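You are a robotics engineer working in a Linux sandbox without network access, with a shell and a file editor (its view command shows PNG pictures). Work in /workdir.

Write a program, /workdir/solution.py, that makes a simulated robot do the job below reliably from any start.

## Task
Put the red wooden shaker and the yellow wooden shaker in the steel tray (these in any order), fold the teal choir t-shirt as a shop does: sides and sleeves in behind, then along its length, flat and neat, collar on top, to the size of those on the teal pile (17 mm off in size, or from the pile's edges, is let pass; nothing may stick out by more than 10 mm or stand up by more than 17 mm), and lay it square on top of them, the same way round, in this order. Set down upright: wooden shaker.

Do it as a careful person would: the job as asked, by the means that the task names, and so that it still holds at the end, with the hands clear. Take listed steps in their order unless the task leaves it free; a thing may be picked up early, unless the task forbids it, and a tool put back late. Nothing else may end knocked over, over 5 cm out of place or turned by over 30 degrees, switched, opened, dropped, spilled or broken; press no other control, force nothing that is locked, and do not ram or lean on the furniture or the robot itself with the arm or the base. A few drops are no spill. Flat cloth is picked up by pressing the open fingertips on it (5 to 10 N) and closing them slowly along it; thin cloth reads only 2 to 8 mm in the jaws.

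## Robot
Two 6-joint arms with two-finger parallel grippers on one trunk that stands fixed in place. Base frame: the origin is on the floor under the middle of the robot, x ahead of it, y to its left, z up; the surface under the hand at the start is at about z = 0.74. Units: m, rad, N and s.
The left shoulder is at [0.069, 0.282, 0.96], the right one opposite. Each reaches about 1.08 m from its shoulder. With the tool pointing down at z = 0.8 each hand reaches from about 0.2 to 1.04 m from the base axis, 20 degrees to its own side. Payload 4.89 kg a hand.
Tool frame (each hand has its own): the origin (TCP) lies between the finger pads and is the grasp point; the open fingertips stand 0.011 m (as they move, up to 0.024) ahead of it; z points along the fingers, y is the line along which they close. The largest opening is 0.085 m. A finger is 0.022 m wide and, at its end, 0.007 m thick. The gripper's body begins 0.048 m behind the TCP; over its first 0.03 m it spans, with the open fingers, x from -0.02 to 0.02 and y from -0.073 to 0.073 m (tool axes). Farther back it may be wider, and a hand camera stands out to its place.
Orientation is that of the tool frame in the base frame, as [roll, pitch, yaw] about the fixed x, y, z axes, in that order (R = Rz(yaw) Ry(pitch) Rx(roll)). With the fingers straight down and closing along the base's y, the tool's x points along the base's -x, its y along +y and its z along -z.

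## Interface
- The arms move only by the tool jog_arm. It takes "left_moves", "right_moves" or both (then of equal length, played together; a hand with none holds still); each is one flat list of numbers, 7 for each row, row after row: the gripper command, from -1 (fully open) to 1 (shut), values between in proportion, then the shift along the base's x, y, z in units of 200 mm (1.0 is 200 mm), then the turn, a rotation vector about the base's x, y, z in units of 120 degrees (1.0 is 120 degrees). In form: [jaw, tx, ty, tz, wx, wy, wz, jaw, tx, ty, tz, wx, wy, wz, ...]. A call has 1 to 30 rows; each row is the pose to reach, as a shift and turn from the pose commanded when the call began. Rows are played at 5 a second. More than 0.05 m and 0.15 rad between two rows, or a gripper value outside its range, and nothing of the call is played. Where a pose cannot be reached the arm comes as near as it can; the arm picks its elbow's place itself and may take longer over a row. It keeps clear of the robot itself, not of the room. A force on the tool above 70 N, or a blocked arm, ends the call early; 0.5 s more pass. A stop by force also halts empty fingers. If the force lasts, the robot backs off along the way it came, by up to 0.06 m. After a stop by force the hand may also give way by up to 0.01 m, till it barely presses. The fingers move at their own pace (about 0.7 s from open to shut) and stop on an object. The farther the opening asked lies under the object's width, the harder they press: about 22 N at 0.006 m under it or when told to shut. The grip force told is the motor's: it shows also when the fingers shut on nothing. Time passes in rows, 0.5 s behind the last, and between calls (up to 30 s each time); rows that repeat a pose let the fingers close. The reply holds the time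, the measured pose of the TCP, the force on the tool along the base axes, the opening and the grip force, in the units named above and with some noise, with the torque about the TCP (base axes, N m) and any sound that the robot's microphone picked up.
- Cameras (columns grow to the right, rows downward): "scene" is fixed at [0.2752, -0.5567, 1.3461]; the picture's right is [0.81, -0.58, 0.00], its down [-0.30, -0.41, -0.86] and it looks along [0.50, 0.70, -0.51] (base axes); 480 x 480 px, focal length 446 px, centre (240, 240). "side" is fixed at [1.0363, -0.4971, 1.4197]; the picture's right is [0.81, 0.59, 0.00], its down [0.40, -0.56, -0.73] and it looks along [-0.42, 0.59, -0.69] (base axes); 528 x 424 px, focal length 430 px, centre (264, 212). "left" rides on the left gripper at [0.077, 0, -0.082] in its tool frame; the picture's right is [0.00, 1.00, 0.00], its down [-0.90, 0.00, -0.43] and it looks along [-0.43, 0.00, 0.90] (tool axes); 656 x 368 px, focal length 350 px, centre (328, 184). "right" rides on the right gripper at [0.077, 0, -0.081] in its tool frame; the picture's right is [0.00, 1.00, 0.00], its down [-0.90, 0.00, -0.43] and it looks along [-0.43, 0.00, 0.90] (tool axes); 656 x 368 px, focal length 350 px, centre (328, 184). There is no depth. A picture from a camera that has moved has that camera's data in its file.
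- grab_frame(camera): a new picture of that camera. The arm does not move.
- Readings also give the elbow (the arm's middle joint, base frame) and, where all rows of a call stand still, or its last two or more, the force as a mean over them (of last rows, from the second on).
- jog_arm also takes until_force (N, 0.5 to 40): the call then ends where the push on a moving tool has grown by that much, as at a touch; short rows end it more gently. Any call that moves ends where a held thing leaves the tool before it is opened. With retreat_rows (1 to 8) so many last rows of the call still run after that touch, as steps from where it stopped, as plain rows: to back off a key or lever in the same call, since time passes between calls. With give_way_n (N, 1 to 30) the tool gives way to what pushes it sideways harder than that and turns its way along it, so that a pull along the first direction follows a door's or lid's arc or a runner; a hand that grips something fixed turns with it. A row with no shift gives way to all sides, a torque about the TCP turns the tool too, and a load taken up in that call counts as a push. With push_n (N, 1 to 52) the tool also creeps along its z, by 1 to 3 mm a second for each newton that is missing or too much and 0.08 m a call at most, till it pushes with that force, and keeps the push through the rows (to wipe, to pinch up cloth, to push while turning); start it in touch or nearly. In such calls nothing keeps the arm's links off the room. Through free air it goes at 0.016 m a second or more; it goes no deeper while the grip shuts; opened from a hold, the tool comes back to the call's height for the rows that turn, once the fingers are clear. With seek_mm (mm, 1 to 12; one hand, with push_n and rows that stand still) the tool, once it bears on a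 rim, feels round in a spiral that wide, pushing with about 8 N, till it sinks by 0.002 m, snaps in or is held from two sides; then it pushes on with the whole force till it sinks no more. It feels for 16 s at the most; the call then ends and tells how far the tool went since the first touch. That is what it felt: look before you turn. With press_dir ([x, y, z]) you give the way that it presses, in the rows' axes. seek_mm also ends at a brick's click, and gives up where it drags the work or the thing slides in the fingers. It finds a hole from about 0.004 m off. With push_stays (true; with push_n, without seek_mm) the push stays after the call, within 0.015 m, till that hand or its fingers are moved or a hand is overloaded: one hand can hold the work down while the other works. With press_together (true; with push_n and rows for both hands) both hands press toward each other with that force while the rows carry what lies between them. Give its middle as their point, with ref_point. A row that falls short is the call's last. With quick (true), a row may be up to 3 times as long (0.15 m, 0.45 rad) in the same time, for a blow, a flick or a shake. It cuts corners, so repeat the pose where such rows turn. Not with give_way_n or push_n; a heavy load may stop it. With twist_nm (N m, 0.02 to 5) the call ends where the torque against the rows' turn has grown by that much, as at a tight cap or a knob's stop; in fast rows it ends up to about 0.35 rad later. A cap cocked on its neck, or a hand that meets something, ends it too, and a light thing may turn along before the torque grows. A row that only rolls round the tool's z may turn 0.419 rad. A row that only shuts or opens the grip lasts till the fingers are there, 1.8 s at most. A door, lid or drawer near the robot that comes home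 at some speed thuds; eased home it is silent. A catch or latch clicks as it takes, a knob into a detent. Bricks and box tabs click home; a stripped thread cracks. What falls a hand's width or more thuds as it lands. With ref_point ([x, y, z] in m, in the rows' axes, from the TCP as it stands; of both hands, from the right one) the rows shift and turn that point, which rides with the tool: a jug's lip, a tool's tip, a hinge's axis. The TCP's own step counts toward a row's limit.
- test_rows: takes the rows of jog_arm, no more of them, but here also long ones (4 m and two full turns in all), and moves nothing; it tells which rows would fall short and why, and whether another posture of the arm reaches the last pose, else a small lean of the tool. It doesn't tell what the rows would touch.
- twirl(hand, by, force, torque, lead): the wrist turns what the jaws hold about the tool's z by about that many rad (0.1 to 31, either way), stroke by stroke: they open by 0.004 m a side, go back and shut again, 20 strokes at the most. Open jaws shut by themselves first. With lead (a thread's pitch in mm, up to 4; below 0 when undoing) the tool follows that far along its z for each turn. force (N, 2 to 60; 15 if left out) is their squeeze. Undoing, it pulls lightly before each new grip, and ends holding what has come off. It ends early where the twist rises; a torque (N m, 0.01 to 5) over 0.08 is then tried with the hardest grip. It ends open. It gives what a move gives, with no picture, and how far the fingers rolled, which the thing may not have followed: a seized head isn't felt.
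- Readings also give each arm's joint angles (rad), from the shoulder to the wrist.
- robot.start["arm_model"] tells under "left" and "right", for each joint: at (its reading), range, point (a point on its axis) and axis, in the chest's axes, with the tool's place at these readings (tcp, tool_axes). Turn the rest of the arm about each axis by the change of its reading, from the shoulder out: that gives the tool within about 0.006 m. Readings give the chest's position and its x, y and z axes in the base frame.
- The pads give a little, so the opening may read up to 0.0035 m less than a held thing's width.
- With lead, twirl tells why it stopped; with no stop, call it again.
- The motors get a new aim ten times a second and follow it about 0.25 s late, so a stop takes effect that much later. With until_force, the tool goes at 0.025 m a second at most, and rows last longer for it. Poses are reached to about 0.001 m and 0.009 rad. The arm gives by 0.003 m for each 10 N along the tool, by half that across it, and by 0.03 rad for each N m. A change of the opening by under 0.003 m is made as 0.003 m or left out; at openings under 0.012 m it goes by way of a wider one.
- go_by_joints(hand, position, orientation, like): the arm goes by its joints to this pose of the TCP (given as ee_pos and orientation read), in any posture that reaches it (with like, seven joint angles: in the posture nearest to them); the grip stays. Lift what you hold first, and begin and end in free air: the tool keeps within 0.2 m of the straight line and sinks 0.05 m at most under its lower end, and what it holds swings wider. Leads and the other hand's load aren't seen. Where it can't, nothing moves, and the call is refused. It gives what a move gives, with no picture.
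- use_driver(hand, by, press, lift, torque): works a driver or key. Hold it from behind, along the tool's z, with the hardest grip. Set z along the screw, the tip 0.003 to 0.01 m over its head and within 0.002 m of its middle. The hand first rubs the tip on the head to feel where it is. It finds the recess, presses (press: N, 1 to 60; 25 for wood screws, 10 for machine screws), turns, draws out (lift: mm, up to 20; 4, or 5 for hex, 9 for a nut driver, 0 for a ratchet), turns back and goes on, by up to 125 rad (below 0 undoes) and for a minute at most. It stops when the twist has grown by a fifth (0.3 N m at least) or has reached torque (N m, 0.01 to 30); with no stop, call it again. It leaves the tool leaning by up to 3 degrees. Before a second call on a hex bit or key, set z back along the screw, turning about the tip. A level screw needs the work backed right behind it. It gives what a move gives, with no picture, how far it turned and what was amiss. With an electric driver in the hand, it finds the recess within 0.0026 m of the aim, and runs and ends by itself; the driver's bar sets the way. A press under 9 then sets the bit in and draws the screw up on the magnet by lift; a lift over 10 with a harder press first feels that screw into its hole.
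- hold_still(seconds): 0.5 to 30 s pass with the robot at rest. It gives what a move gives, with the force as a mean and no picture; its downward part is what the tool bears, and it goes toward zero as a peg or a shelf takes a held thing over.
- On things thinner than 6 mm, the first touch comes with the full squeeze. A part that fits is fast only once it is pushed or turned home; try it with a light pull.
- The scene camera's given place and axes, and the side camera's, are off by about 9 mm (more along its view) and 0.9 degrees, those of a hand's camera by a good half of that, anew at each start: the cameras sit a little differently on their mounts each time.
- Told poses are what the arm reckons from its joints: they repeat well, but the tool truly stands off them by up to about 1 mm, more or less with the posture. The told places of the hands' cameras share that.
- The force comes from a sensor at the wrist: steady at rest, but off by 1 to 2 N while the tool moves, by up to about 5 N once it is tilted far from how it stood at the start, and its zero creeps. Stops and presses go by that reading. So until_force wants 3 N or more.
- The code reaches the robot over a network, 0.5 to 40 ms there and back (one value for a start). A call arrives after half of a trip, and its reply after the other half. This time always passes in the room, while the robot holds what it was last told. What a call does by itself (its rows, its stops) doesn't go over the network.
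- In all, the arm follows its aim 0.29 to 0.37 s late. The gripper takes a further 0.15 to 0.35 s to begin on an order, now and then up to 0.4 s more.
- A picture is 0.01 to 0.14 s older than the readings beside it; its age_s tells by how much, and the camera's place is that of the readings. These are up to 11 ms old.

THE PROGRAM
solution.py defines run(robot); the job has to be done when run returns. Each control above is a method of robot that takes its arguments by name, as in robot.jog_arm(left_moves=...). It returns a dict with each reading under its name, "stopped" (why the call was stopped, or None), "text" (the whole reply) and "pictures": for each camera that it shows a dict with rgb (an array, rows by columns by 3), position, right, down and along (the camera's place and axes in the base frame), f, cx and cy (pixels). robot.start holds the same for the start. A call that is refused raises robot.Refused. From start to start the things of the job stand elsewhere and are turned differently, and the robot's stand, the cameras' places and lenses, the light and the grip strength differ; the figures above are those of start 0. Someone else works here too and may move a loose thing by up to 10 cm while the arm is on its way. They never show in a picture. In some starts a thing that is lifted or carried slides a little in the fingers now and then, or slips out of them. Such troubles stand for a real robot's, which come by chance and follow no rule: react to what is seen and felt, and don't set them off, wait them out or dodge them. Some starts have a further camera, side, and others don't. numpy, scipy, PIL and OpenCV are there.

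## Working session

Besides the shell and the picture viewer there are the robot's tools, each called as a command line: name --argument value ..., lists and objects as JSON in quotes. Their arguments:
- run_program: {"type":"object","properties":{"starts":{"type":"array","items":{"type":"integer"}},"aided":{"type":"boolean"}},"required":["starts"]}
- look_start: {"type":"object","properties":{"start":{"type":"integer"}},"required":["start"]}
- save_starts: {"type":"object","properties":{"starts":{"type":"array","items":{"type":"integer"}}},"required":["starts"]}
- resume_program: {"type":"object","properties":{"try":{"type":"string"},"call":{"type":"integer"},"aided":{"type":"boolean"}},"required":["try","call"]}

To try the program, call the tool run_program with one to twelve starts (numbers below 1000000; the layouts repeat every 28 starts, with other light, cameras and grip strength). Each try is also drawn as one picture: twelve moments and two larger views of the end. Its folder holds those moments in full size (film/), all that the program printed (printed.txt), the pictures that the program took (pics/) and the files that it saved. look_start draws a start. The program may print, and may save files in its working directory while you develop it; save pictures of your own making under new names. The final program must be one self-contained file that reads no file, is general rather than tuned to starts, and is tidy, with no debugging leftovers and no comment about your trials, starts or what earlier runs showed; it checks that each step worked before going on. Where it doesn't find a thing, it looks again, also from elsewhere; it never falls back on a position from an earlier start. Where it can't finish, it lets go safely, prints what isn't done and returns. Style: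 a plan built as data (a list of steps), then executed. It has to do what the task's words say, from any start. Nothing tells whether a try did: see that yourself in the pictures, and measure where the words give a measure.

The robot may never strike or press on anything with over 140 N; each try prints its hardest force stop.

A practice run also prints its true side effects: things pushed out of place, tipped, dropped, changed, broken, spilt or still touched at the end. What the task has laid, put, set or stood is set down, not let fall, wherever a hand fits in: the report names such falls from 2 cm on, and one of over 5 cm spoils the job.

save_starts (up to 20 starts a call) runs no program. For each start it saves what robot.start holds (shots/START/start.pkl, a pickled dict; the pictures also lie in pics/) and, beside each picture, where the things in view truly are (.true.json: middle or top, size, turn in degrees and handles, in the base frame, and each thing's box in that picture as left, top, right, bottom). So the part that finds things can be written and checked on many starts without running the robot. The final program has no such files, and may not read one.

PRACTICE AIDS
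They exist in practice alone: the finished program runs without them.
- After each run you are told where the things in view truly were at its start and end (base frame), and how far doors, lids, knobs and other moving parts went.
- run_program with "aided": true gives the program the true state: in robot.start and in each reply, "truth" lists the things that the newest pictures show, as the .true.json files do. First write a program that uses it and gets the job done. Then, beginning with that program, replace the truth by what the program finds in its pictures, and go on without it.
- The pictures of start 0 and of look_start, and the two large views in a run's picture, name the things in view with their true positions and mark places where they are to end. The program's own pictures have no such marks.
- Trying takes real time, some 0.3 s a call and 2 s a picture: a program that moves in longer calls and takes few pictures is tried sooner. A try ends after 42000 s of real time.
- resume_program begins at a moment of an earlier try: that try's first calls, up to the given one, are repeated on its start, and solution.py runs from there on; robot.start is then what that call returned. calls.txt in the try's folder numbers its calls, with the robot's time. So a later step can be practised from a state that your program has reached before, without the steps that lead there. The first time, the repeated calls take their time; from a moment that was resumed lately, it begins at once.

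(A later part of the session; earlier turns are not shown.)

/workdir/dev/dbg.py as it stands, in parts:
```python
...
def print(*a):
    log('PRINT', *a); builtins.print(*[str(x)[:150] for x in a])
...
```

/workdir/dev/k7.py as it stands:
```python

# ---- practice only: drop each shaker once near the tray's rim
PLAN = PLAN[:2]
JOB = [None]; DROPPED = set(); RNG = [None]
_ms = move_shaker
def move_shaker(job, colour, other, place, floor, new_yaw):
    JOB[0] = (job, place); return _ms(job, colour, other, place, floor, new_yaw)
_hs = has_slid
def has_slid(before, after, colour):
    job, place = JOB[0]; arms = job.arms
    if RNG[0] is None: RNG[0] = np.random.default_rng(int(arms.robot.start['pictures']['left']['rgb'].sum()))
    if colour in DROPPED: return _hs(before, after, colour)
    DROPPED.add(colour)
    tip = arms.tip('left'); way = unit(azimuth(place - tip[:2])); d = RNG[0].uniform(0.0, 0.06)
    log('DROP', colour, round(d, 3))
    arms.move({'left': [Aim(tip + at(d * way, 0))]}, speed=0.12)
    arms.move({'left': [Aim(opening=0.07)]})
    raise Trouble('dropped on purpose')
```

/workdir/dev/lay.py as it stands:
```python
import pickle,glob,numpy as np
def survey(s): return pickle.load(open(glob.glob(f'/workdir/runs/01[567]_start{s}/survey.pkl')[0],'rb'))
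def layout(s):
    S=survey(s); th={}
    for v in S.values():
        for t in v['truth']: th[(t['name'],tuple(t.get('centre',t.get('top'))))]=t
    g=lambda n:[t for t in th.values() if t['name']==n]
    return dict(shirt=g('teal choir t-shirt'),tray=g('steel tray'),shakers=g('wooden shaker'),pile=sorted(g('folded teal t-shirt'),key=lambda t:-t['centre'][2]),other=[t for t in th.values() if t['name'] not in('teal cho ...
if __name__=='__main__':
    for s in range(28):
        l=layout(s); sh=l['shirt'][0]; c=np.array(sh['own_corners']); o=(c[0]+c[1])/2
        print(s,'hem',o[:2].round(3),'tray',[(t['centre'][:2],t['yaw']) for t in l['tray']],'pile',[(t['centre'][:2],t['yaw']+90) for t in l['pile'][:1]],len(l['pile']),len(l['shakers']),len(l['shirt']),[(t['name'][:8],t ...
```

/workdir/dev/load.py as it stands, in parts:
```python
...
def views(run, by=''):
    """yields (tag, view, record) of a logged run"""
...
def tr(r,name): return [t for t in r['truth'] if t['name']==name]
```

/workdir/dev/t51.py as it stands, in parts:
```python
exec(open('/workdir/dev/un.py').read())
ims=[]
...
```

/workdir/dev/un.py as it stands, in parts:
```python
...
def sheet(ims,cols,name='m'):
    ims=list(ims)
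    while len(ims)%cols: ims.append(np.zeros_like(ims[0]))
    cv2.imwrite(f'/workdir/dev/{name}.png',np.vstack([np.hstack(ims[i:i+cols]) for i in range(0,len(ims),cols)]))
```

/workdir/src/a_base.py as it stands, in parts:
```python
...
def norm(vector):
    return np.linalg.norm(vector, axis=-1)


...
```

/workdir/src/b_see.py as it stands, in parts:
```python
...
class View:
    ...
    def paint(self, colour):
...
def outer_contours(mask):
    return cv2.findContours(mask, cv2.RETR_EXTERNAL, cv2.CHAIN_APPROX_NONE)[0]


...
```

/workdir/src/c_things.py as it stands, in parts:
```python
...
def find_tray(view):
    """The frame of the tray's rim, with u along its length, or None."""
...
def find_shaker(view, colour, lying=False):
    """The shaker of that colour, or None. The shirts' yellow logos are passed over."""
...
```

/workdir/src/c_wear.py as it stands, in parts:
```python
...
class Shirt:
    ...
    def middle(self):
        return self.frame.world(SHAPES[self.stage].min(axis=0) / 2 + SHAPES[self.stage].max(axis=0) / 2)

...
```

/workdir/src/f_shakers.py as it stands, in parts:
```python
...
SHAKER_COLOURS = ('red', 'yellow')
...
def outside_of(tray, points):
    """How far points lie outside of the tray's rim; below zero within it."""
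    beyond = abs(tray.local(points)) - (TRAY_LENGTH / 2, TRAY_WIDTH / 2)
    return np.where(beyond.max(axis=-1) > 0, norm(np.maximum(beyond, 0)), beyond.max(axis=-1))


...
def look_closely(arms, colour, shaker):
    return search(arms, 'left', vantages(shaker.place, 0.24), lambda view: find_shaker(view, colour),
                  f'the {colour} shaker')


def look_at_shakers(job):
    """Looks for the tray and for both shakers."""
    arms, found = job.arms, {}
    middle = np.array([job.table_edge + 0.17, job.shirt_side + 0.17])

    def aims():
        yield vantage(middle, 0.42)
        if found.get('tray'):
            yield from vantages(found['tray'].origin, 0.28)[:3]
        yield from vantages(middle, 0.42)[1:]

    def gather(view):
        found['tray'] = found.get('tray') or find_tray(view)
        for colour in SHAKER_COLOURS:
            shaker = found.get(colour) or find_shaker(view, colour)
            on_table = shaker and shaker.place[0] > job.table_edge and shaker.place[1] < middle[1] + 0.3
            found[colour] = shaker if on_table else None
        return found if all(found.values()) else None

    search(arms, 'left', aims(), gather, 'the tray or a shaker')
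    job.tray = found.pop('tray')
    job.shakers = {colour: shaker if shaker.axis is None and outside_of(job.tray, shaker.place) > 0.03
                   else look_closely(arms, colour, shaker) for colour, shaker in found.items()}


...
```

run_program --starts '[24,22,19,12,0,1,5,8,14,17,20,25]' --aided true

```text
start 24: the program ran to its end; ended at 201 s after 130 calls; force stops 0; side effects: none; picture: runs/033_start24/film.png
truly, at the start (base frame, m): wooden shaker middle [0.708, 0.084, 0.77], turned -61.0 degrees; choir tray top [0.861, 0.19, 0.744], turned -90.0 degrees; wooden shaker middle [0.699, 0.211, 0.77], turned 176.0 degrees; teal choir t-shirt middle [0.891, -0.183, 0.742], its own corners (two of the hem, then the upper outer ends) [[0.658, -0.018, 0.742], [0.661, -0.351, 0.742], [1.007, -0.435, 0.743], [1.004, 0.07, 0.743]], the middle of its top edge [1.094, -0.182, 0.742], 100% lying open; steel tray middle [0.861, 0.19, 0.755], turned -90.0 degrees
truly, at the end (base frame, m): wooden shaker middle [0.886, 0.166, 0.774], turned -92.0 degrees; choir tray top [0.861, 0.19, 0.744], turned -90.0 degrees; wooden shaker middle [0.834, 0.216, 0.774], turned 37.0 degrees; teal choir t-shirt middle [0.891, -0.183, 0.742], its own corners (two of the hem, then the upper outer ends) [[0.658, -0.018, 0.742], [0.661, -0.351, 0.742], [1.007, -0.435, 0.743], [1.004, 0.07, 0.743]], the middle of its top edge [1.094, -0.182, 0.742], 100% lying open; steel tray middle [0.861, 0.19, 0.755], turned -90.0 degrees; folded teal t-shirt middle [0.849, -0.59, 0.771], turned -119.0 degrees; folded teal t-shirt middle [0.847, -0.582, 0.75], turned -122.0 degrees
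put the shakers in the tray: dropped on purpose
put the shakers in the tray: dropped on purpose
The job is done.

start 22: the program ran to its end; ended at 210 s after 144 calls; force stops 0; side effects: none; picture: runs/033_start22/film.png
truly, at the start (base frame, m): wooden shaker middle [0.783, 0.078, 0.77], turned -54.0 degrees; choir tray top [0.86, 0.249, 0.744], turned -121.0 degrees; wooden shaker middle [0.703, 0.154, 0.77], turned -72.0 degrees; teal choir t-shirt middle [0.856, -0.165, 0.742], its own corners (two of the hem, then the upper outer ends) [[0.635, 0.016, 0.742], [0.615, -0.317, 0.742], [0.955, -0.424, 0.743], [0.986, 0.08, 0.743]], the middle of its top edge [1.059, -0.177, 0.742], 100% lying open; steel tray middle [0.86, 0.249, 0.755], turned -121.0 degrees
truly, at the end (base frame, m): wooden shaker middle [0.893, 0.258, 0.774], turned -111.0 degrees; choir tray top [0.86, 0.249, 0.744], turned -121.0 degrees; wooden shaker middle [0.824, 0.238, 0.774], turned -168.0 degrees; teal choir t-shirt middle [0.856, -0.165, 0.742], its own corners (two of the hem, then the upper outer ends) [[0.635, 0.016, 0.742], [0.615, -0.317, 0.742], [0.955, -0.424, 0.743], [0.986, 0.08, 0.743]], the middle of its top edge [1.059, -0.177, 0.742], 100% lying open; steel tray middle [0.86, 0.249, 0.755], turned -121.0 degrees; folded teal t-shirt middle [0.79, -0.616, 0.771], turned -109.0 degrees; folded teal t-shirt middle [0.788, -0.61, 0.75], turned -112.0 degrees
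put the shakers in the tray: the fingers have no proper hold on the yellow shaker
put the shakers in the tray: dropped on purpose
put the shakers in the tray: dropped on purpose
The job is done.

start 19: the program ran to its end; ended at 191 s after 130 calls; force stops 0; side effects: none; picture: runs/033_start19/film.png
truly, at the start (base frame, m): wooden shaker middle [0.715, 0.174, 0.77], turned 158.0 degrees; choir tray top [0.872, 0.274, 0.744], turned -96.0 degrees; wooden shaker middle [0.677, 0.312, 0.77], turned -76.0 degrees; teal choir t-shirt middle [0.866, -0.13, 0.742], its own corners (two of the hem, then the upper outer ends) [[0.635, 0.036, 0.742], [0.634, -0.297, 0.742], [0.981, -0.383, 0.743], [0.981, 0.122, 0.743]], the middle of its top edge [1.069, -0.13, 0.742], 100% lying open
truly, at the end (base frame, m): wooden shaker middle [0.842, 0.252, 0.774], turned 56.0 degrees; choir tray top [0.872, 0.274, 0.744], turned -96.0 degrees; wooden shaker middle [0.897, 0.297, 0.774], turned -66.0 degrees; teal choir t-shirt middle [0.866, -0.13, 0.742], its own corners (two of the hem, then the upper outer ends) [[0.635, 0.036, 0.742], [0.634, -0.297, 0.742], [0.981, -0.383, 0.743], [0.981, 0.122, 0.743]], the middle of its top edge [1.069, -0.13, 0.742], 100% lying open; steel tray middle [0.872, 0.274, 0.755], turned -96.0 degrees; folded teal t-shirt middle [0.827, -0.534, 0.771], turned -68.0 degrees; folded teal t-shirt middle [0.824, -0.531, 0.75], turned -71.0 degrees
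put the shakers in the tray: dropped on purpose
put the shakers in the tray: dropped on purpose
The job is done.

start 12: the program ran to its end; ended at 119 s after 100 calls; force stops 0; side effects: choir red was dropped, not set down; choir yellow was dropped, not set down; wooden shaker was let fall 5 cm into its place; picture: runs/033_start12/film.png
truly, at the start (base frame, m): wooden shaker middle [0.643, 0.035, 0.77], turned -109.0 degrees; choir tray top [0.886, 0.217, 0.744], turned -65.0 degrees; wooden shaker middle [0.744, 0.194, 0.77], turned -94.0 degrees; teal choir t-shirt middle [0.873, -0.171, 0.742], its own corners (two of the hem, then the upper outer ends) [[0.637, -0.012, 0.742], [0.647, -0.344, 0.742], [0.995, -0.42, 0.743], [0.98, 0.084, 0.743]], the middle of its top edge [1.076, -0.165, 0.742], 100% lying open
truly, at the end (base frame, m): wooden shaker middle [0.652, -0.005, 0.762], turned 48.0 degrees; choir tray top [0.886, 0.217, 0.744], turned -65.0 degrees; wooden shaker middle [0.891, 0.257, 0.765], turned -65.0 degrees; teal choir t-shirt middle [0.873, -0.171, 0.742], its own corners (two of the hem, then the upper outer ends) [[0.637, -0.011, 0.742], [0.647, -0.344, 0.742], [0.995, -0.42, 0.743], [0.98, 0.084, 0.743]], the middle of its top edge [1.076, -0.165, 0.742], 100% lying open; steel tray middle [0.886, 0.217, 0.755], turned -65.0 degrees; folded teal t-shirt middle [0.928, -0.614, 0.771], turned -104.0 degrees; folded teal t-shirt middle [0.926, -0.612, 0.75], turned -107.0 degrees
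put the shakers in the tray: dropped on purpose
put the shakers in the tray: dropped on purpose
put the shakers in the tray: the red shaker is not where it was
put the shakers in the tray: the red shaker is not where it was
put the shakers in the tray: the red shaker is not where it was
put the shakers in the tray: the red shaker is not where it was
put the shakers in the tray: the red shaker is not where it was
put the shakers in the tray: the red shaker is not where it was
put the shakers in the tray: the red shaker is not where it was
put the shakers in the tray: the red shaker is not where it was
Not done: put the shakers in the tray

start 0: the program ran to its end; ended at 247 s after 213 calls; force stops 0; side effects: choir red was dropped, not set down; wooden shaker was let fall 4 cm into its place; picture: runs/033_start0/film.png
truly, at the start (base frame, m): wooden shaker middle [0.663, 0.058, 0.77], turned -112.0 degrees; choir tray top [0.825, 0.125, 0.744], turned -78.0 degrees; wooden shaker middle [0.667, 0.221, 0.77], turned -91.0 degrees; teal choir t-shirt middle [0.882, -0.23, 0.742], its own corners (two of the hem, then the upper outer ends) [[0.65, -0.064, 0.742], [0.651, -0.397, 0.742], [0.997, -0.482, 0.743], [0.996, 0.022, 0.743]], the middle of its top edge [1.085, -0.23, 0.742], 100% lying open; steel tray middle [0.825, 0.125, 0.755], turned -78.0 degrees
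truly, at the end (base frame, m): wooden shaker middle [0.682, 0.069, 0.761], turned -78.0 degrees; choir tray top [0.825, 0.125, 0.744], turned -78.0 degrees; wooden shaker middle [0.689, 0.428, 0.761], turned -176.0 degrees; teal choir t-shirt middle [0.882, -0.23, 0.742], its own corners (two of the hem, then the upper outer ends) [[0.65, -0.064, 0.742], [0.651, -0.397, 0.742], [0.997, -0.482, 0.743], [0.996, 0.022, 0.743]], the middle of its top edge [1.085, -0.23, 0.742], 100% lying open; folded teal t-shirt middle [0.898, -0.654, 0.771], turned -106.0 degrees; folded teal t-shirt middle [0.897, -0.651, 0.75], turned -109.0 degrees; steel tray middle [0.825, 0.125, 0.755], turned -78.0 degrees
put the shakers in the tray: dropped on purpose
put the shakers in the tray: stopped in row 6 (left hand): the held thing left the tool; the commanded pose is now the measured one
put the shakers in the tray: stopped in row 6 (left hand): the held thing left the tool; the commanded pose is now the measured one
put the shakers in the tray: the tray or a shaker was not found
put the shakers in the tray: the tray or a shaker was not found
put the shakers in the tray: the tray or a shaker was not found
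put the shakers in the tray: the tray or a shaker was not found
put the shakers in the tray: the tray or a shaker was not found
put the shakers in the tray: the tray or a shaker was not found
put the shakers in the tray: the tray or a shaker was not found
put the shakers in the tray: the tray or a shaker was not found
Not done: put the shakers in the tray

start 1: the program ran to its end; ended at 214 s after 136 calls; force stops 0; side effects: none; picture: runs/033_start1/film.png
truly, at the start (base frame, m): wooden shaker middle [0.69, 0.114, 0.77], turned 63.0 degrees; choir tray top [0.882, 0.179, 0.744], turned -119.0 degrees; wooden shaker middle [0.701, 0.212, 0.77], turned -56.0 degrees; teal choir t-shirt middle [0.867, -0.204, 0.742], its own corners (two of the hem, then the upper outer ends) [[0.639, -0.033, 0.742], [0.632, -0.366, 0.742], [0.977, -0.459, 0.743], [0.986, 0.046, 0.743]], the middle of its top edge [1.07, -0.208, 0.742], 100% lying open; steel tray middle [0.882, 0.179, 0.755], turned -119.0 degrees
truly, at the end (base frame, m): wooden shaker middle [0.847, 0.169, 0.774], turned 100.0 degrees; choir tray top [0.882, 0.179, 0.744], turned -119.0 degrees; wooden shaker middle [0.915, 0.189, 0.774], turned -7.0 degrees; teal choir t-shirt middle [0.867, -0.204, 0.742], its own corners (two of the hem, then the upper outer ends) [[0.639, -0.033, 0.742], [0.632, -0.366, 0.742], [0.977, -0.459, 0.743], [0.986, 0.046, 0.743]], the middle of its top edge [1.07, -0.208, 0.742], 100% lying open; steel tray middle [0.882, 0.179, 0.755], turned -119.0 degrees; folded teal t-shirt middle [0.758, -0.599, 0.771], turned -85.0 degrees; folded teal t-shirt middle [0.759, -0.593, 0.75], turned -87.0 degrees
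put the shakers in the tray: dropped on purpose
put the shakers in the tray: dropped on purpose
The job is done.

start 5: the program ran to its end; ended at 249 s after 220 calls; force stops 0; side effects: wooden shaker was let fall 4 cm into its place; picture: runs/033_start5/film.png
truly, at the start (base frame, m): wooden shaker middle [0.672, -0.021, 0.77], turned -70.0 degrees; choir tray top [0.869, 0.104, 0.744], turned -84.0 degrees; wooden shaker middle [0.656, 0.197, 0.77], turned -129.0 degrees; teal choir t-shirt middle [0.866, -0.213, 0.742], its own corners (two of the hem, then the upper outer ends) [[0.634, -0.048, 0.742], [0.635, -0.38, 0.742], [0.982, -0.465, 0.743], [0.98, 0.039, 0.743]], the middle of its top edge [1.069, -0.213, 0.742], 100% lying open; steel tray middle [0.869, 0.104, 0.755], turned -84.0 degrees
truly, at the end (base frame, m): wooden shaker middle [0.727, 0.053, 0.761], turned -176.0 degrees; choir tray top [0.869, 0.104, 0.744], turned -84.0 degrees; wooden shaker middle [0.813, 0.155, 0.8], turned -102.0 degrees; teal choir t-shirt middle [0.866, -0.213, 0.742], its own corners (two of the hem, then the upper outer ends) [[0.634, -0.048, 0.742], [0.635, -0.381, 0.742], [0.982, -0.465, 0.743], [0.98, 0.039, 0.743]], the middle of its top edge [1.069, -0.213, 0.742], 100% lying open; folded teal t-shirt middle [0.861, -0.668, 0.771], turned -113.0 degrees; folded teal t-shirt middle [0.859, -0.659, 0.75], turned -115.0 degrees; steel tray middle [0.869, 0.104, 0.755], turned -84.0 degrees
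put the shakers in the tray: dropped on purpose
put the shakers in the tray: dropped on purpose
put the shakers in the tray: the tray or a shaker was not found
put the shakers in the tray: the tray or a shaker was not found
put the shakers in the tray: the tray or a shaker was not found
put the shakers in the tray: the tray or a shaker was not found
put the shakers in the tray: the tray or a shaker was not found
put the shakers in the tray: the tray or a shaker was not found
put the shakers in the tray: the tray or a shaker was not found
put the shakers in the tray: the tray or a shaker was not found
put the shakers in the tray: the tray or a shaker was not found
Not done: put the shakers in the tray

start 8: the program ran to its end; ended at 228 s after 157 calls; force stops 0; side effects: none; picture: runs/033_start8/film.png
truly, at the start (base frame, m): wooden shaker middle [0.691, 0.031, 0.77], turned -102.0 degrees; choir tray top [0.856, 0.115, 0.744], turned -111.0 degrees; wooden shaker middle [0.708, 0.236, 0.77], turned -60.0 degrees; teal choir t-shirt middle [0.878, -0.203, 0.742], its own corners (two of the hem, then the upper outer ends) [[0.648, -0.034, 0.742], [0.645, -0.367, 0.742], [0.99, -0.457, 0.743], [0.995, 0.048, 0.743]], the middle of its top edge [1.081, -0.206, 0.742], 100% lying open; steel tray middle [0.856, 0.115, 0.755], turned -111.0 degrees
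truly, at the end (base frame, m): wooden shaker middle [0.824, 0.1, 0.774], turned 81.0 degrees; choir tray top [0.856, 0.115, 0.744], turned -111.0 degrees; wooden shaker middle [0.887, 0.128, 0.774], turned -73.0 degrees; teal choir t-shirt middle [0.878, -0.203, 0.742], its own corners (two of the hem, then the upper outer ends) [[0.649, -0.034, 0.742], [0.645, -0.367, 0.742], [0.99, -0.457, 0.742], [0.995, 0.048, 0.743]], the middle of its top edge [1.081, -0.206, 0.742], 100% lying open; steel tray middle [0.856, 0.115, 0.755], turned -111.0 degrees; folded teal t-shirt middle [0.842, -0.643, 0.771], turned -118.0 degrees; folded teal t-shirt middle [0.84, -0.634, 0.75], turned -120.0 degrees
put the shakers in the tray: stopped in row 4 (left hand): the held thing left the tool; the commanded pose is now the measured one
put the shakers in the tray: dropped on purpose
put the shakers in the tray: the yellow shaker is not where it was
put the shakers in the tray: dropped on purpose
The job is done.

start 14: the program ran to its end; ended at 217 s after 148 calls; force stops 0; side effects: none; picture: runs/033_start14/film.png
truly, at the start (base frame, m): wooden shaker middle [0.729, 0.029, 0.77], turned -92.0 degrees; choir tray top [0.916, 0.179, 0.744], turned -64.0 degrees; wooden shaker middle [0.653, 0.165, 0.77], turned -116.0 degrees; teal choir t-shirt middle [0.883, -0.214, 0.742], its own corners (two of the hem, then the upper outer ends) [[0.65, -0.05, 0.742], [0.653, -0.383, 0.742], [1.0, -0.465, 0.743], [0.995, 0.039, 0.743]], the middle of its top edge [1.086, -0.212, 0.742], 100% lying open; steel tray middle [0.916, 0.179, 0.755], turned -64.0 degrees
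truly, at the end (base frame, m): wooden shaker middle [0.952, 0.164, 0.774], turned 39.0 degrees; choir tray top [0.92, 0.175, 0.744], turned -64.0 degrees; wooden shaker middle [0.887, 0.187, 0.774], turned -162.0 degrees; teal choir t-shirt middle [0.883, -0.214, 0.742], its own corners (two of the hem, then the upper outer ends) [[0.65, -0.05, 0.742], [0.653, -0.383, 0.742], [1.0, -0.465, 0.743], [0.995, 0.039, 0.743]], the middle of its top edge [1.086, -0.212, 0.742], 100% lying open; steel tray middle [0.92, 0.175, 0.755], turned -64.0 degrees; folded teal t-shirt middle [0.919, -0.612, 0.771], turned -102.0 degrees; folded teal t-shirt middle [0.917, -0.612, 0.75], turned -104.0 degrees
put the shakers in the tray: dropped on purpose
put the shakers in the tray: dropped on purpose
put the shakers in the tray: stopped in row 7 (left hand): the held thing left the tool; the commanded pose is now the measured one
The job is done.

start 17: the program ran to its end; ended at 207 s after 137 calls; force stops 0; side effects: none; picture: runs/033_start17/film.png
truly, at the start (base frame, m): wooden shaker middle [0.719, 0.034, 0.77], turned -89.0 degrees; choir tray top [0.93, 0.159, 0.744], turned -69.0 degrees; wooden shaker middle [0.668, 0.154, 0.77], turned -87.0 degrees; teal choir t-shirt middle [0.841, -0.215, 0.742], its own corners (two of the hem, then the upper outer ends) [[0.604, -0.056, 0.742], [0.616, -0.389, 0.742], [0.965, -0.463, 0.743], [0.947, 0.041, 0.743]], the middle of its top edge [1.044, -0.208, 0.742], 100% lying open; folded teal t-shirt middle [0.836, -0.628, 0.771], turned -87.0 degrees; folded teal t-shirt middle [0.837, -0.623, 0.75], turned -89.0 degrees
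truly, at the end (base frame, m): wooden shaker middle [0.963, 0.146, 0.774], turned 92.0 degrees; choir tray top [0.93, 0.159, 0.744], turned -69.0 degrees; wooden shaker middle [0.895, 0.174, 0.774], turned -35.0 degrees; teal choir t-shirt middle [0.841, -0.215, 0.742], its own corners (two of the hem, then the upper outer ends) [[0.604, -0.056, 0.742], [0.616, -0.389, 0.742], [0.965, -0.463, 0.743], [0.947, 0.041, 0.743]], the middle of its top edge [1.044, -0.208, 0.742], 100% lying open; steel tray middle [0.93, 0.159, 0.755], turned -69.0 degrees; folded teal t-shirt middle [0.836, -0.628, 0.771], turned -87.0 degrees; folded teal t-shirt middle [0.837, -0.623, 0.75], turned -89.0 degrees
put the shakers in the tray: dropped on purpose
put the shakers in the tray: the yellow shaker is not where it was
put the shakers in the tray: dropped on purpose
The job is done.

start 20: the program ran to its end; ended at 213 s after 137 calls; force stops 0; side effects: none; picture: runs/033_start20/film.png
truly, at the start (base frame, m): wooden shaker middle [0.683, 0.073, 0.77], turned -89.0 degrees; choir tray top [0.904, 0.152, 0.744], turned -84.0 degrees; wooden shaker middle [0.753, 0.17, 0.77], turned -122.0 degrees; teal choir t-shirt middle [0.89, -0.168, 0.742], its own corners (two of the hem, then the upper outer ends) [[0.668, 0.011, 0.742], [0.65, -0.321, 0.742], [0.991, -0.426, 0.743], [1.018, 0.078, 0.743]], the middle of its top edge [1.093, -0.179, 0.742], 100% lying open
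truly, at the end (base frame, m): wooden shaker middle [0.931, 0.129, 0.774], turned -25.0 degrees; choir tray top [0.904, 0.152, 0.744], turned -84.0 degrees; wooden shaker middle [0.875, 0.174, 0.774], turned 2.0 degrees; teal choir t-shirt middle [0.89, -0.168, 0.742], its own corners (two of the hem, then the upper outer ends) [[0.668, 0.011, 0.742], [0.65, -0.321, 0.742], [0.991, -0.426, 0.743], [1.018, 0.078, 0.743]], the middle of its top edge [1.093, -0.179, 0.742], 100% lying open; steel tray middle [0.904, 0.152, 0.755], turned -84.0 degrees; folded teal t-shirt middle [0.806, -0.606, 0.771], turned -84.0 degrees; folded teal t-shirt middle [0.806, -0.599, 0.75], turned -87.0 degrees
put the shakers in the tray: something is in the way of the grip on the yellow shaker
put the shakers in the tray: dropped on purpose
put the shakers in the tray: dropped on purpose
The job is done.

start 25: the program ran to its end; ended at 239 s after 225 calls; force stops 0; side effects: choir red on the floor; picture: runs/033_start25/film.png
truly, at the start (base frame, m): wooden shaker middle [0.785, 0.01, 0.77], turned -120.0 degrees; choir tray top [0.942, 0.171, 0.744], turned -125.0 degrees; wooden shaker middle [0.695, 0.069, 0.77], turned -125.0 degrees; teal choir t-shirt middle [0.897, -0.223, 0.742], its own corners (two of the hem, then the upper outer ends) [[0.67, -0.05, 0.742], [0.661, -0.383, 0.742], [1.005, -0.477, 0.743], [1.018, 0.027, 0.743]], the middle of its top edge [1.1, -0.228, 0.742], 100% lying open
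truly, at the end (base frame, m): wooden shaker middle [0.529, 0.034, 0.021], turned 3.0 degrees; choir tray top [0.942, 0.171, 0.744], turned -125.0 degrees; wooden shaker middle [0.695, 0.069, 0.77], turned -125.0 degrees; teal choir t-shirt middle [0.897, -0.223, 0.742], its own corners (two of the hem, then the upper outer ends) [[0.67, -0.05, 0.742], [0.661, -0.383, 0.742], [1.005, -0.477, 0.743], [1.018, 0.027, 0.743]], the middle of its top edge [1.1, -0.228, 0.742], 100% lying open; folded teal t-shirt middle [0.787, -0.625, 0.771], turned -102.0 degrees; folded teal t-shirt middle [0.785, -0.624, 0.75], turned -105.0 degrees
put the shakers in the tray: dropped on purpose
put the shakers in the tray: the tray or a shaker was not found
put the shakers in the tray: the tray or a shaker was not found
put the shakers in the tray: the tray or a shaker was not found
put the shakers in the tray: the tray or a shaker was not found
put the shakers in the tray: the tray or a shaker was not found
put the shakers in the tray: the tray or a shaker was not found
put the shakers in the tray: the tray or a shaker was not found
put the shakers in the tray: the tray or a shaker was not found
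put the shakers in the tray: the tray or a shaker was not found
put the shakers in the tray: the tray or a shaker was not found
Not done: put the shakers in the tray
```

```bash
cd /workdir; cat > dev/t52.py <<'EOF'
exec(open('/workdir/dev/un.py').read())
ims=[]
for run,col,sel in (('033_start12','red',slice(-4,None)),('033_start0','yellow',slice(-9,-7)),('033_start5','yellow',slice(-9,-6))):
  V=[x for x in views(run) if x[2]['hand']=='left'][sel]
  for tag,v,r in V:
    im=np.ascontiguousarray(v.picture['rgb'][...,::-1]).copy()
    try:
        m=v.paint(col); cv2.drawContours(im,outer_contours(m),-1,(255,0,255),1)
        print(tag,r['by'],find_shaker(v,col),find_shaker(v,col,True),find_tray(v))
    except Trouble as e: print(tag,r['by'],e)
    cv2.putText(im,tag,(2,20),0,.7,(0,255,255))
    ims.append(cv2.resize(im,(533,299)))
sheet(ims,3)
EOF
python dev/t52.py
```

```text
033_start12:111 look_closely/search None None None
033_start12:113 move_shaker/close_in Shaker(place=array([ 0.65221758, -0.00364024]), axis=np.float64(139.80363990512404), misfit=0.0003344015286020223) Shaker(place=array([ 0.65221758, -0.00364024]), axis=np.float64(139.80363990512404), misfit=0.0003344015286020223) None
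033_start12:116 look_at_shakers/search Shaker(place=array([0.64498253, 0.00805455]), axis=None, misfit=0.0022177978953996412) None Frame(origin=array([0.88231926, 0.21727415]), heading=np.float64(-64.63705389958886))
033_start12:119 look_closely/search None None None
033_start0:227 look_at_shakers/search None None Frame(origin=array([0.8258056, 0.1247153]), heading=np.float64(-77.10844996581488))
033_start0:229 look_at_shakers/search None None Frame(origin=array([0.82496422, 0.1238478 ]), heading=np.float64(-77.90229849246009))
033_start5:236 look_at_shakers/search None Shaker(place=array([0.82963664, 0.16772986]), axis=np.float64(39.07498392738803), misfit=0.0017244232960316884) Frame(origin=array([0.86940857, 0.10250689]), heading=np.float64(-81.54212180945356))
033_start5:238 look_at_shakers/search None Shaker(place=array([0.82581329, 0.17268175]), axis=np.float64(49.20517581497564), misfit=0.0018070971214441823) Frame(origin=array([0.86760903, 0.10238734]), heading=np.float64(-83.54743397697368))
033_start5:240 look_at_shakers/search None Shaker(place=array([0.8284801 , 0.16137713]), axis=np.float64(30.928623788078276), misfit=0.002800251354662029) Frame(origin=array([0.87069337, 0.10309027]), heading=np.float64(-82.40595910177987))
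```

View /workdir/dev/m.png

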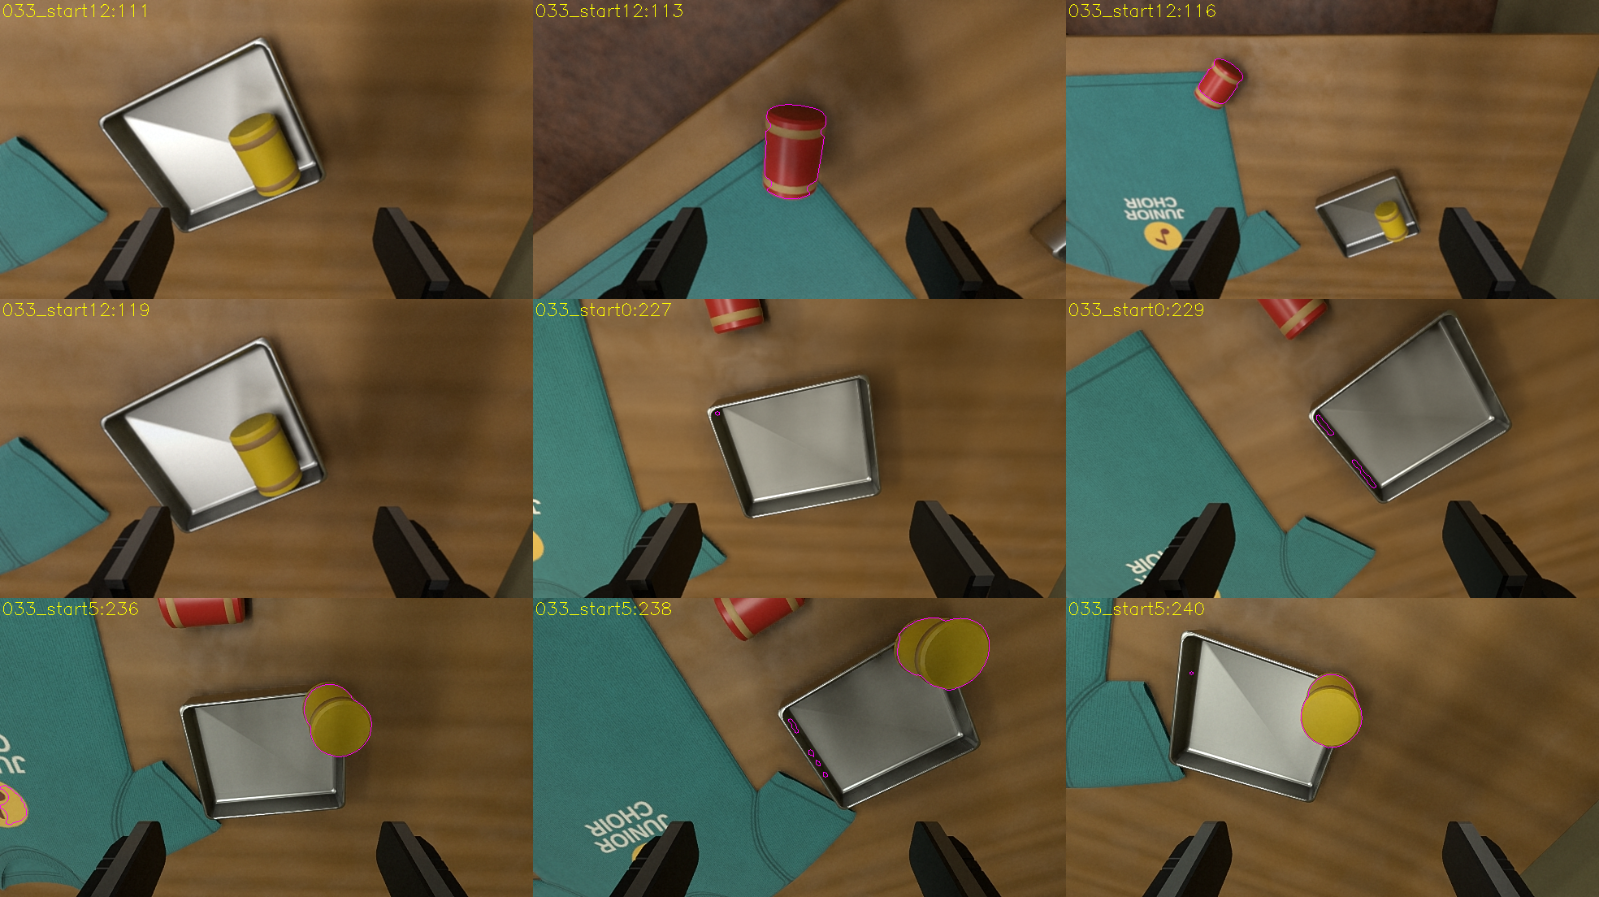

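```bash
cd /workdir && python - <<'EOF'
p='/workdir/src/f_shakers.py'; s=open(p).read()
s=s.replace('''    job.shakers = {colour: shaker if shaker.axis is None and outside_of(job.tray, shaker.place) > 0.03
                   else look_closely(arms, colour, shaker) for colour, shaker in found.items()}
''','''    job.shakers = {colour: look_closely(arms, colour, shaker) for colour, shaker in found.items()}
''')
s=s.replace("shaker.place[1] < middle[1] + 0.3\n","shaker.place[1] < job.shirt_side + 0.55\n")
open(p,'w').write(s)
EOF
sed -n 18,48p src/f_shakers.py
cat > dev/t53.py <<'EOF'
exec(open('/workdir/dev/un.py').read())
# what does the finder report beyond the old limit? (all far views)
n=0
for run in ('033','029','028'):
  for tag,v,r in views(run,'look_at_shakers'):
    T=tr(r,'wooden shaker'); n+=1
    for c in SHAKER_COLOURS:
        try: s=find_shaker(v,c)
        except Trouble: s=None
        if s and s.place[0]>.59:
            e=min([norm(t['centre'][:2]-s.place) for t in T] or [9])
            if e>.02 or s.place[1]>.4: print(tag,c,s.place.round(3),s.axis and round(s.axis),round(s.misfit,4),round(e,3))
print(n)
EOF
time python dev/t53.py | head -50
```

```text
    return shaker.axis is None and outside_of(tray, shaker.place) < -0.008


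def look_closely(arms, colour, shaker):
    return search(arms, 'left', vantages(shaker.place, 0.24), lambda view: find_shaker(view, colour),
                  f'the {colour} shaker')


def look_at_shakers(job):
    """Looks for the tray and for both shakers."""
    arms, found = job.arms, {}
    middle = np.array([job.table_edge + 0.17, job.shirt_side + 0.17])

    def aims():
        yield vantage(middle, 0.42)
        if found.get('tray'):
            yield from vantages(found['tray'].origin, 0.28)[:3]
        yield from vantages(middle, 0.42)[1:]

    def gather(view):
        found['tray'] = found.get('tray') or find_tray(view)
        for colour in SHAKER_COLOURS:
            shaker = found.get(colour) or find_shaker(view, colour)
            on_table = shaker and shaker.place[0] > job.table_edge and shaker.place[1] < job.shirt_side + 0.55
            found[colour] = shaker if on_table else None
        return found if all(found.values()) else None

    search(arms, 'left', aims(), gather, 'the tray or a shaker')
    job.tray = found.pop('tray')
    job.shakers = {colour: look_closely(arms, colour, shaker) for colour, shaker in found.items()}

033_start0:067 yellow [0.689 0.431] 94 0.002 0.003
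033_start0:079 yellow [0.689 0.432] 93 0.002 0.004
033_start0:081 yellow [0.69  0.432] 94 0.0027 0.004
033_start0:088 yellow [0.689 0.43 ] 95 0.0005 0.002
033_start0:091 yellow [0.69  0.431] 94 0.0021 0.003
033_start0:102 yellow [0.69  0.432] 94 0.0022 0.004
033_start0:105 yellow [0.69  0.432] 94 0.0026 0.004
033_start0:112 yellow [0.69 0.43] 95 0.0005 0.002
033_start0:114 yellow [0.69  0.431] 94 0.002 0.003
033_start0:127 yellow [0.69  0.432] 94 0.0025 0.004
033_start0:134 yellow [0.69 0.43] 95 0.0006 0.002
033_start0:136 yellow [0.69  0.431] 94 0.0022 0.003
033_start0:148 yellow [0.69  0.432] 94 0.0017 0.004
033_start0:150 yellow [0.69  0.432] 94 0.0025 0.004
033_start0:157 yellow [0.689 0.43 ] 95 0.0007 0.002
033_start0:159 yellow [0.69  0.431] 95 0.0023 0.003
033_start0:170 yellow [0.69  0.432] 93 0.002 0.004
033_start0:172 yellow [0.69  0.432] 94 0.0027 0.005
033_start0:179 yellow [0.689 0.43 ] 95 0.0005 0.002
033_start0:181 yellow [0.69  0.432] 94 0.0023 0.004
033_start0:192 yellow [0.69  0.432] 93 0.002 0.004
033_start0:194 yellow [0.691 0.432] 94 0.0027 0.005
033_start0:201 yellow [0.689 0.43 ] 95 0.0005 0.002
033_start0:203 yellow [0.69  0.431] 94 0.002 0.004
033_start0:214 yellow [0.69  0.432] 93 0.0023 0.004
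033_start0:216 yellow [0.69  0.432] 94 0.0026 0.004
033_start0:223 yellow [0.689 0.43 ] 96 0.0005 0.002
033_start0:225 yellow [0.69  0.432] 95 0.0023 0.004
033_start0:236 yellow [0.689 0.431] 94 0.0019 0.003
033_start0:238 yellow [0.69  0.432] 94 0.0026 0.004
033_start0:244 yellow [0.689 0.43 ] 94 0.0005 0.002
492
real	1m29.440s
user	1m26.768s
sys	0m1.508s
```

```bash
cd /workdir && cat src/*.py > solution.py && python dev/mock.py 0 9 24 && cat src/*.py dev/dbg.py dev/k7.py > solution.py
```

```text
0 The job is done.
   calls 115 t 226
9 The job is done.
   calls 115 t 225
24 The job is done.
   calls 108 t 215
```

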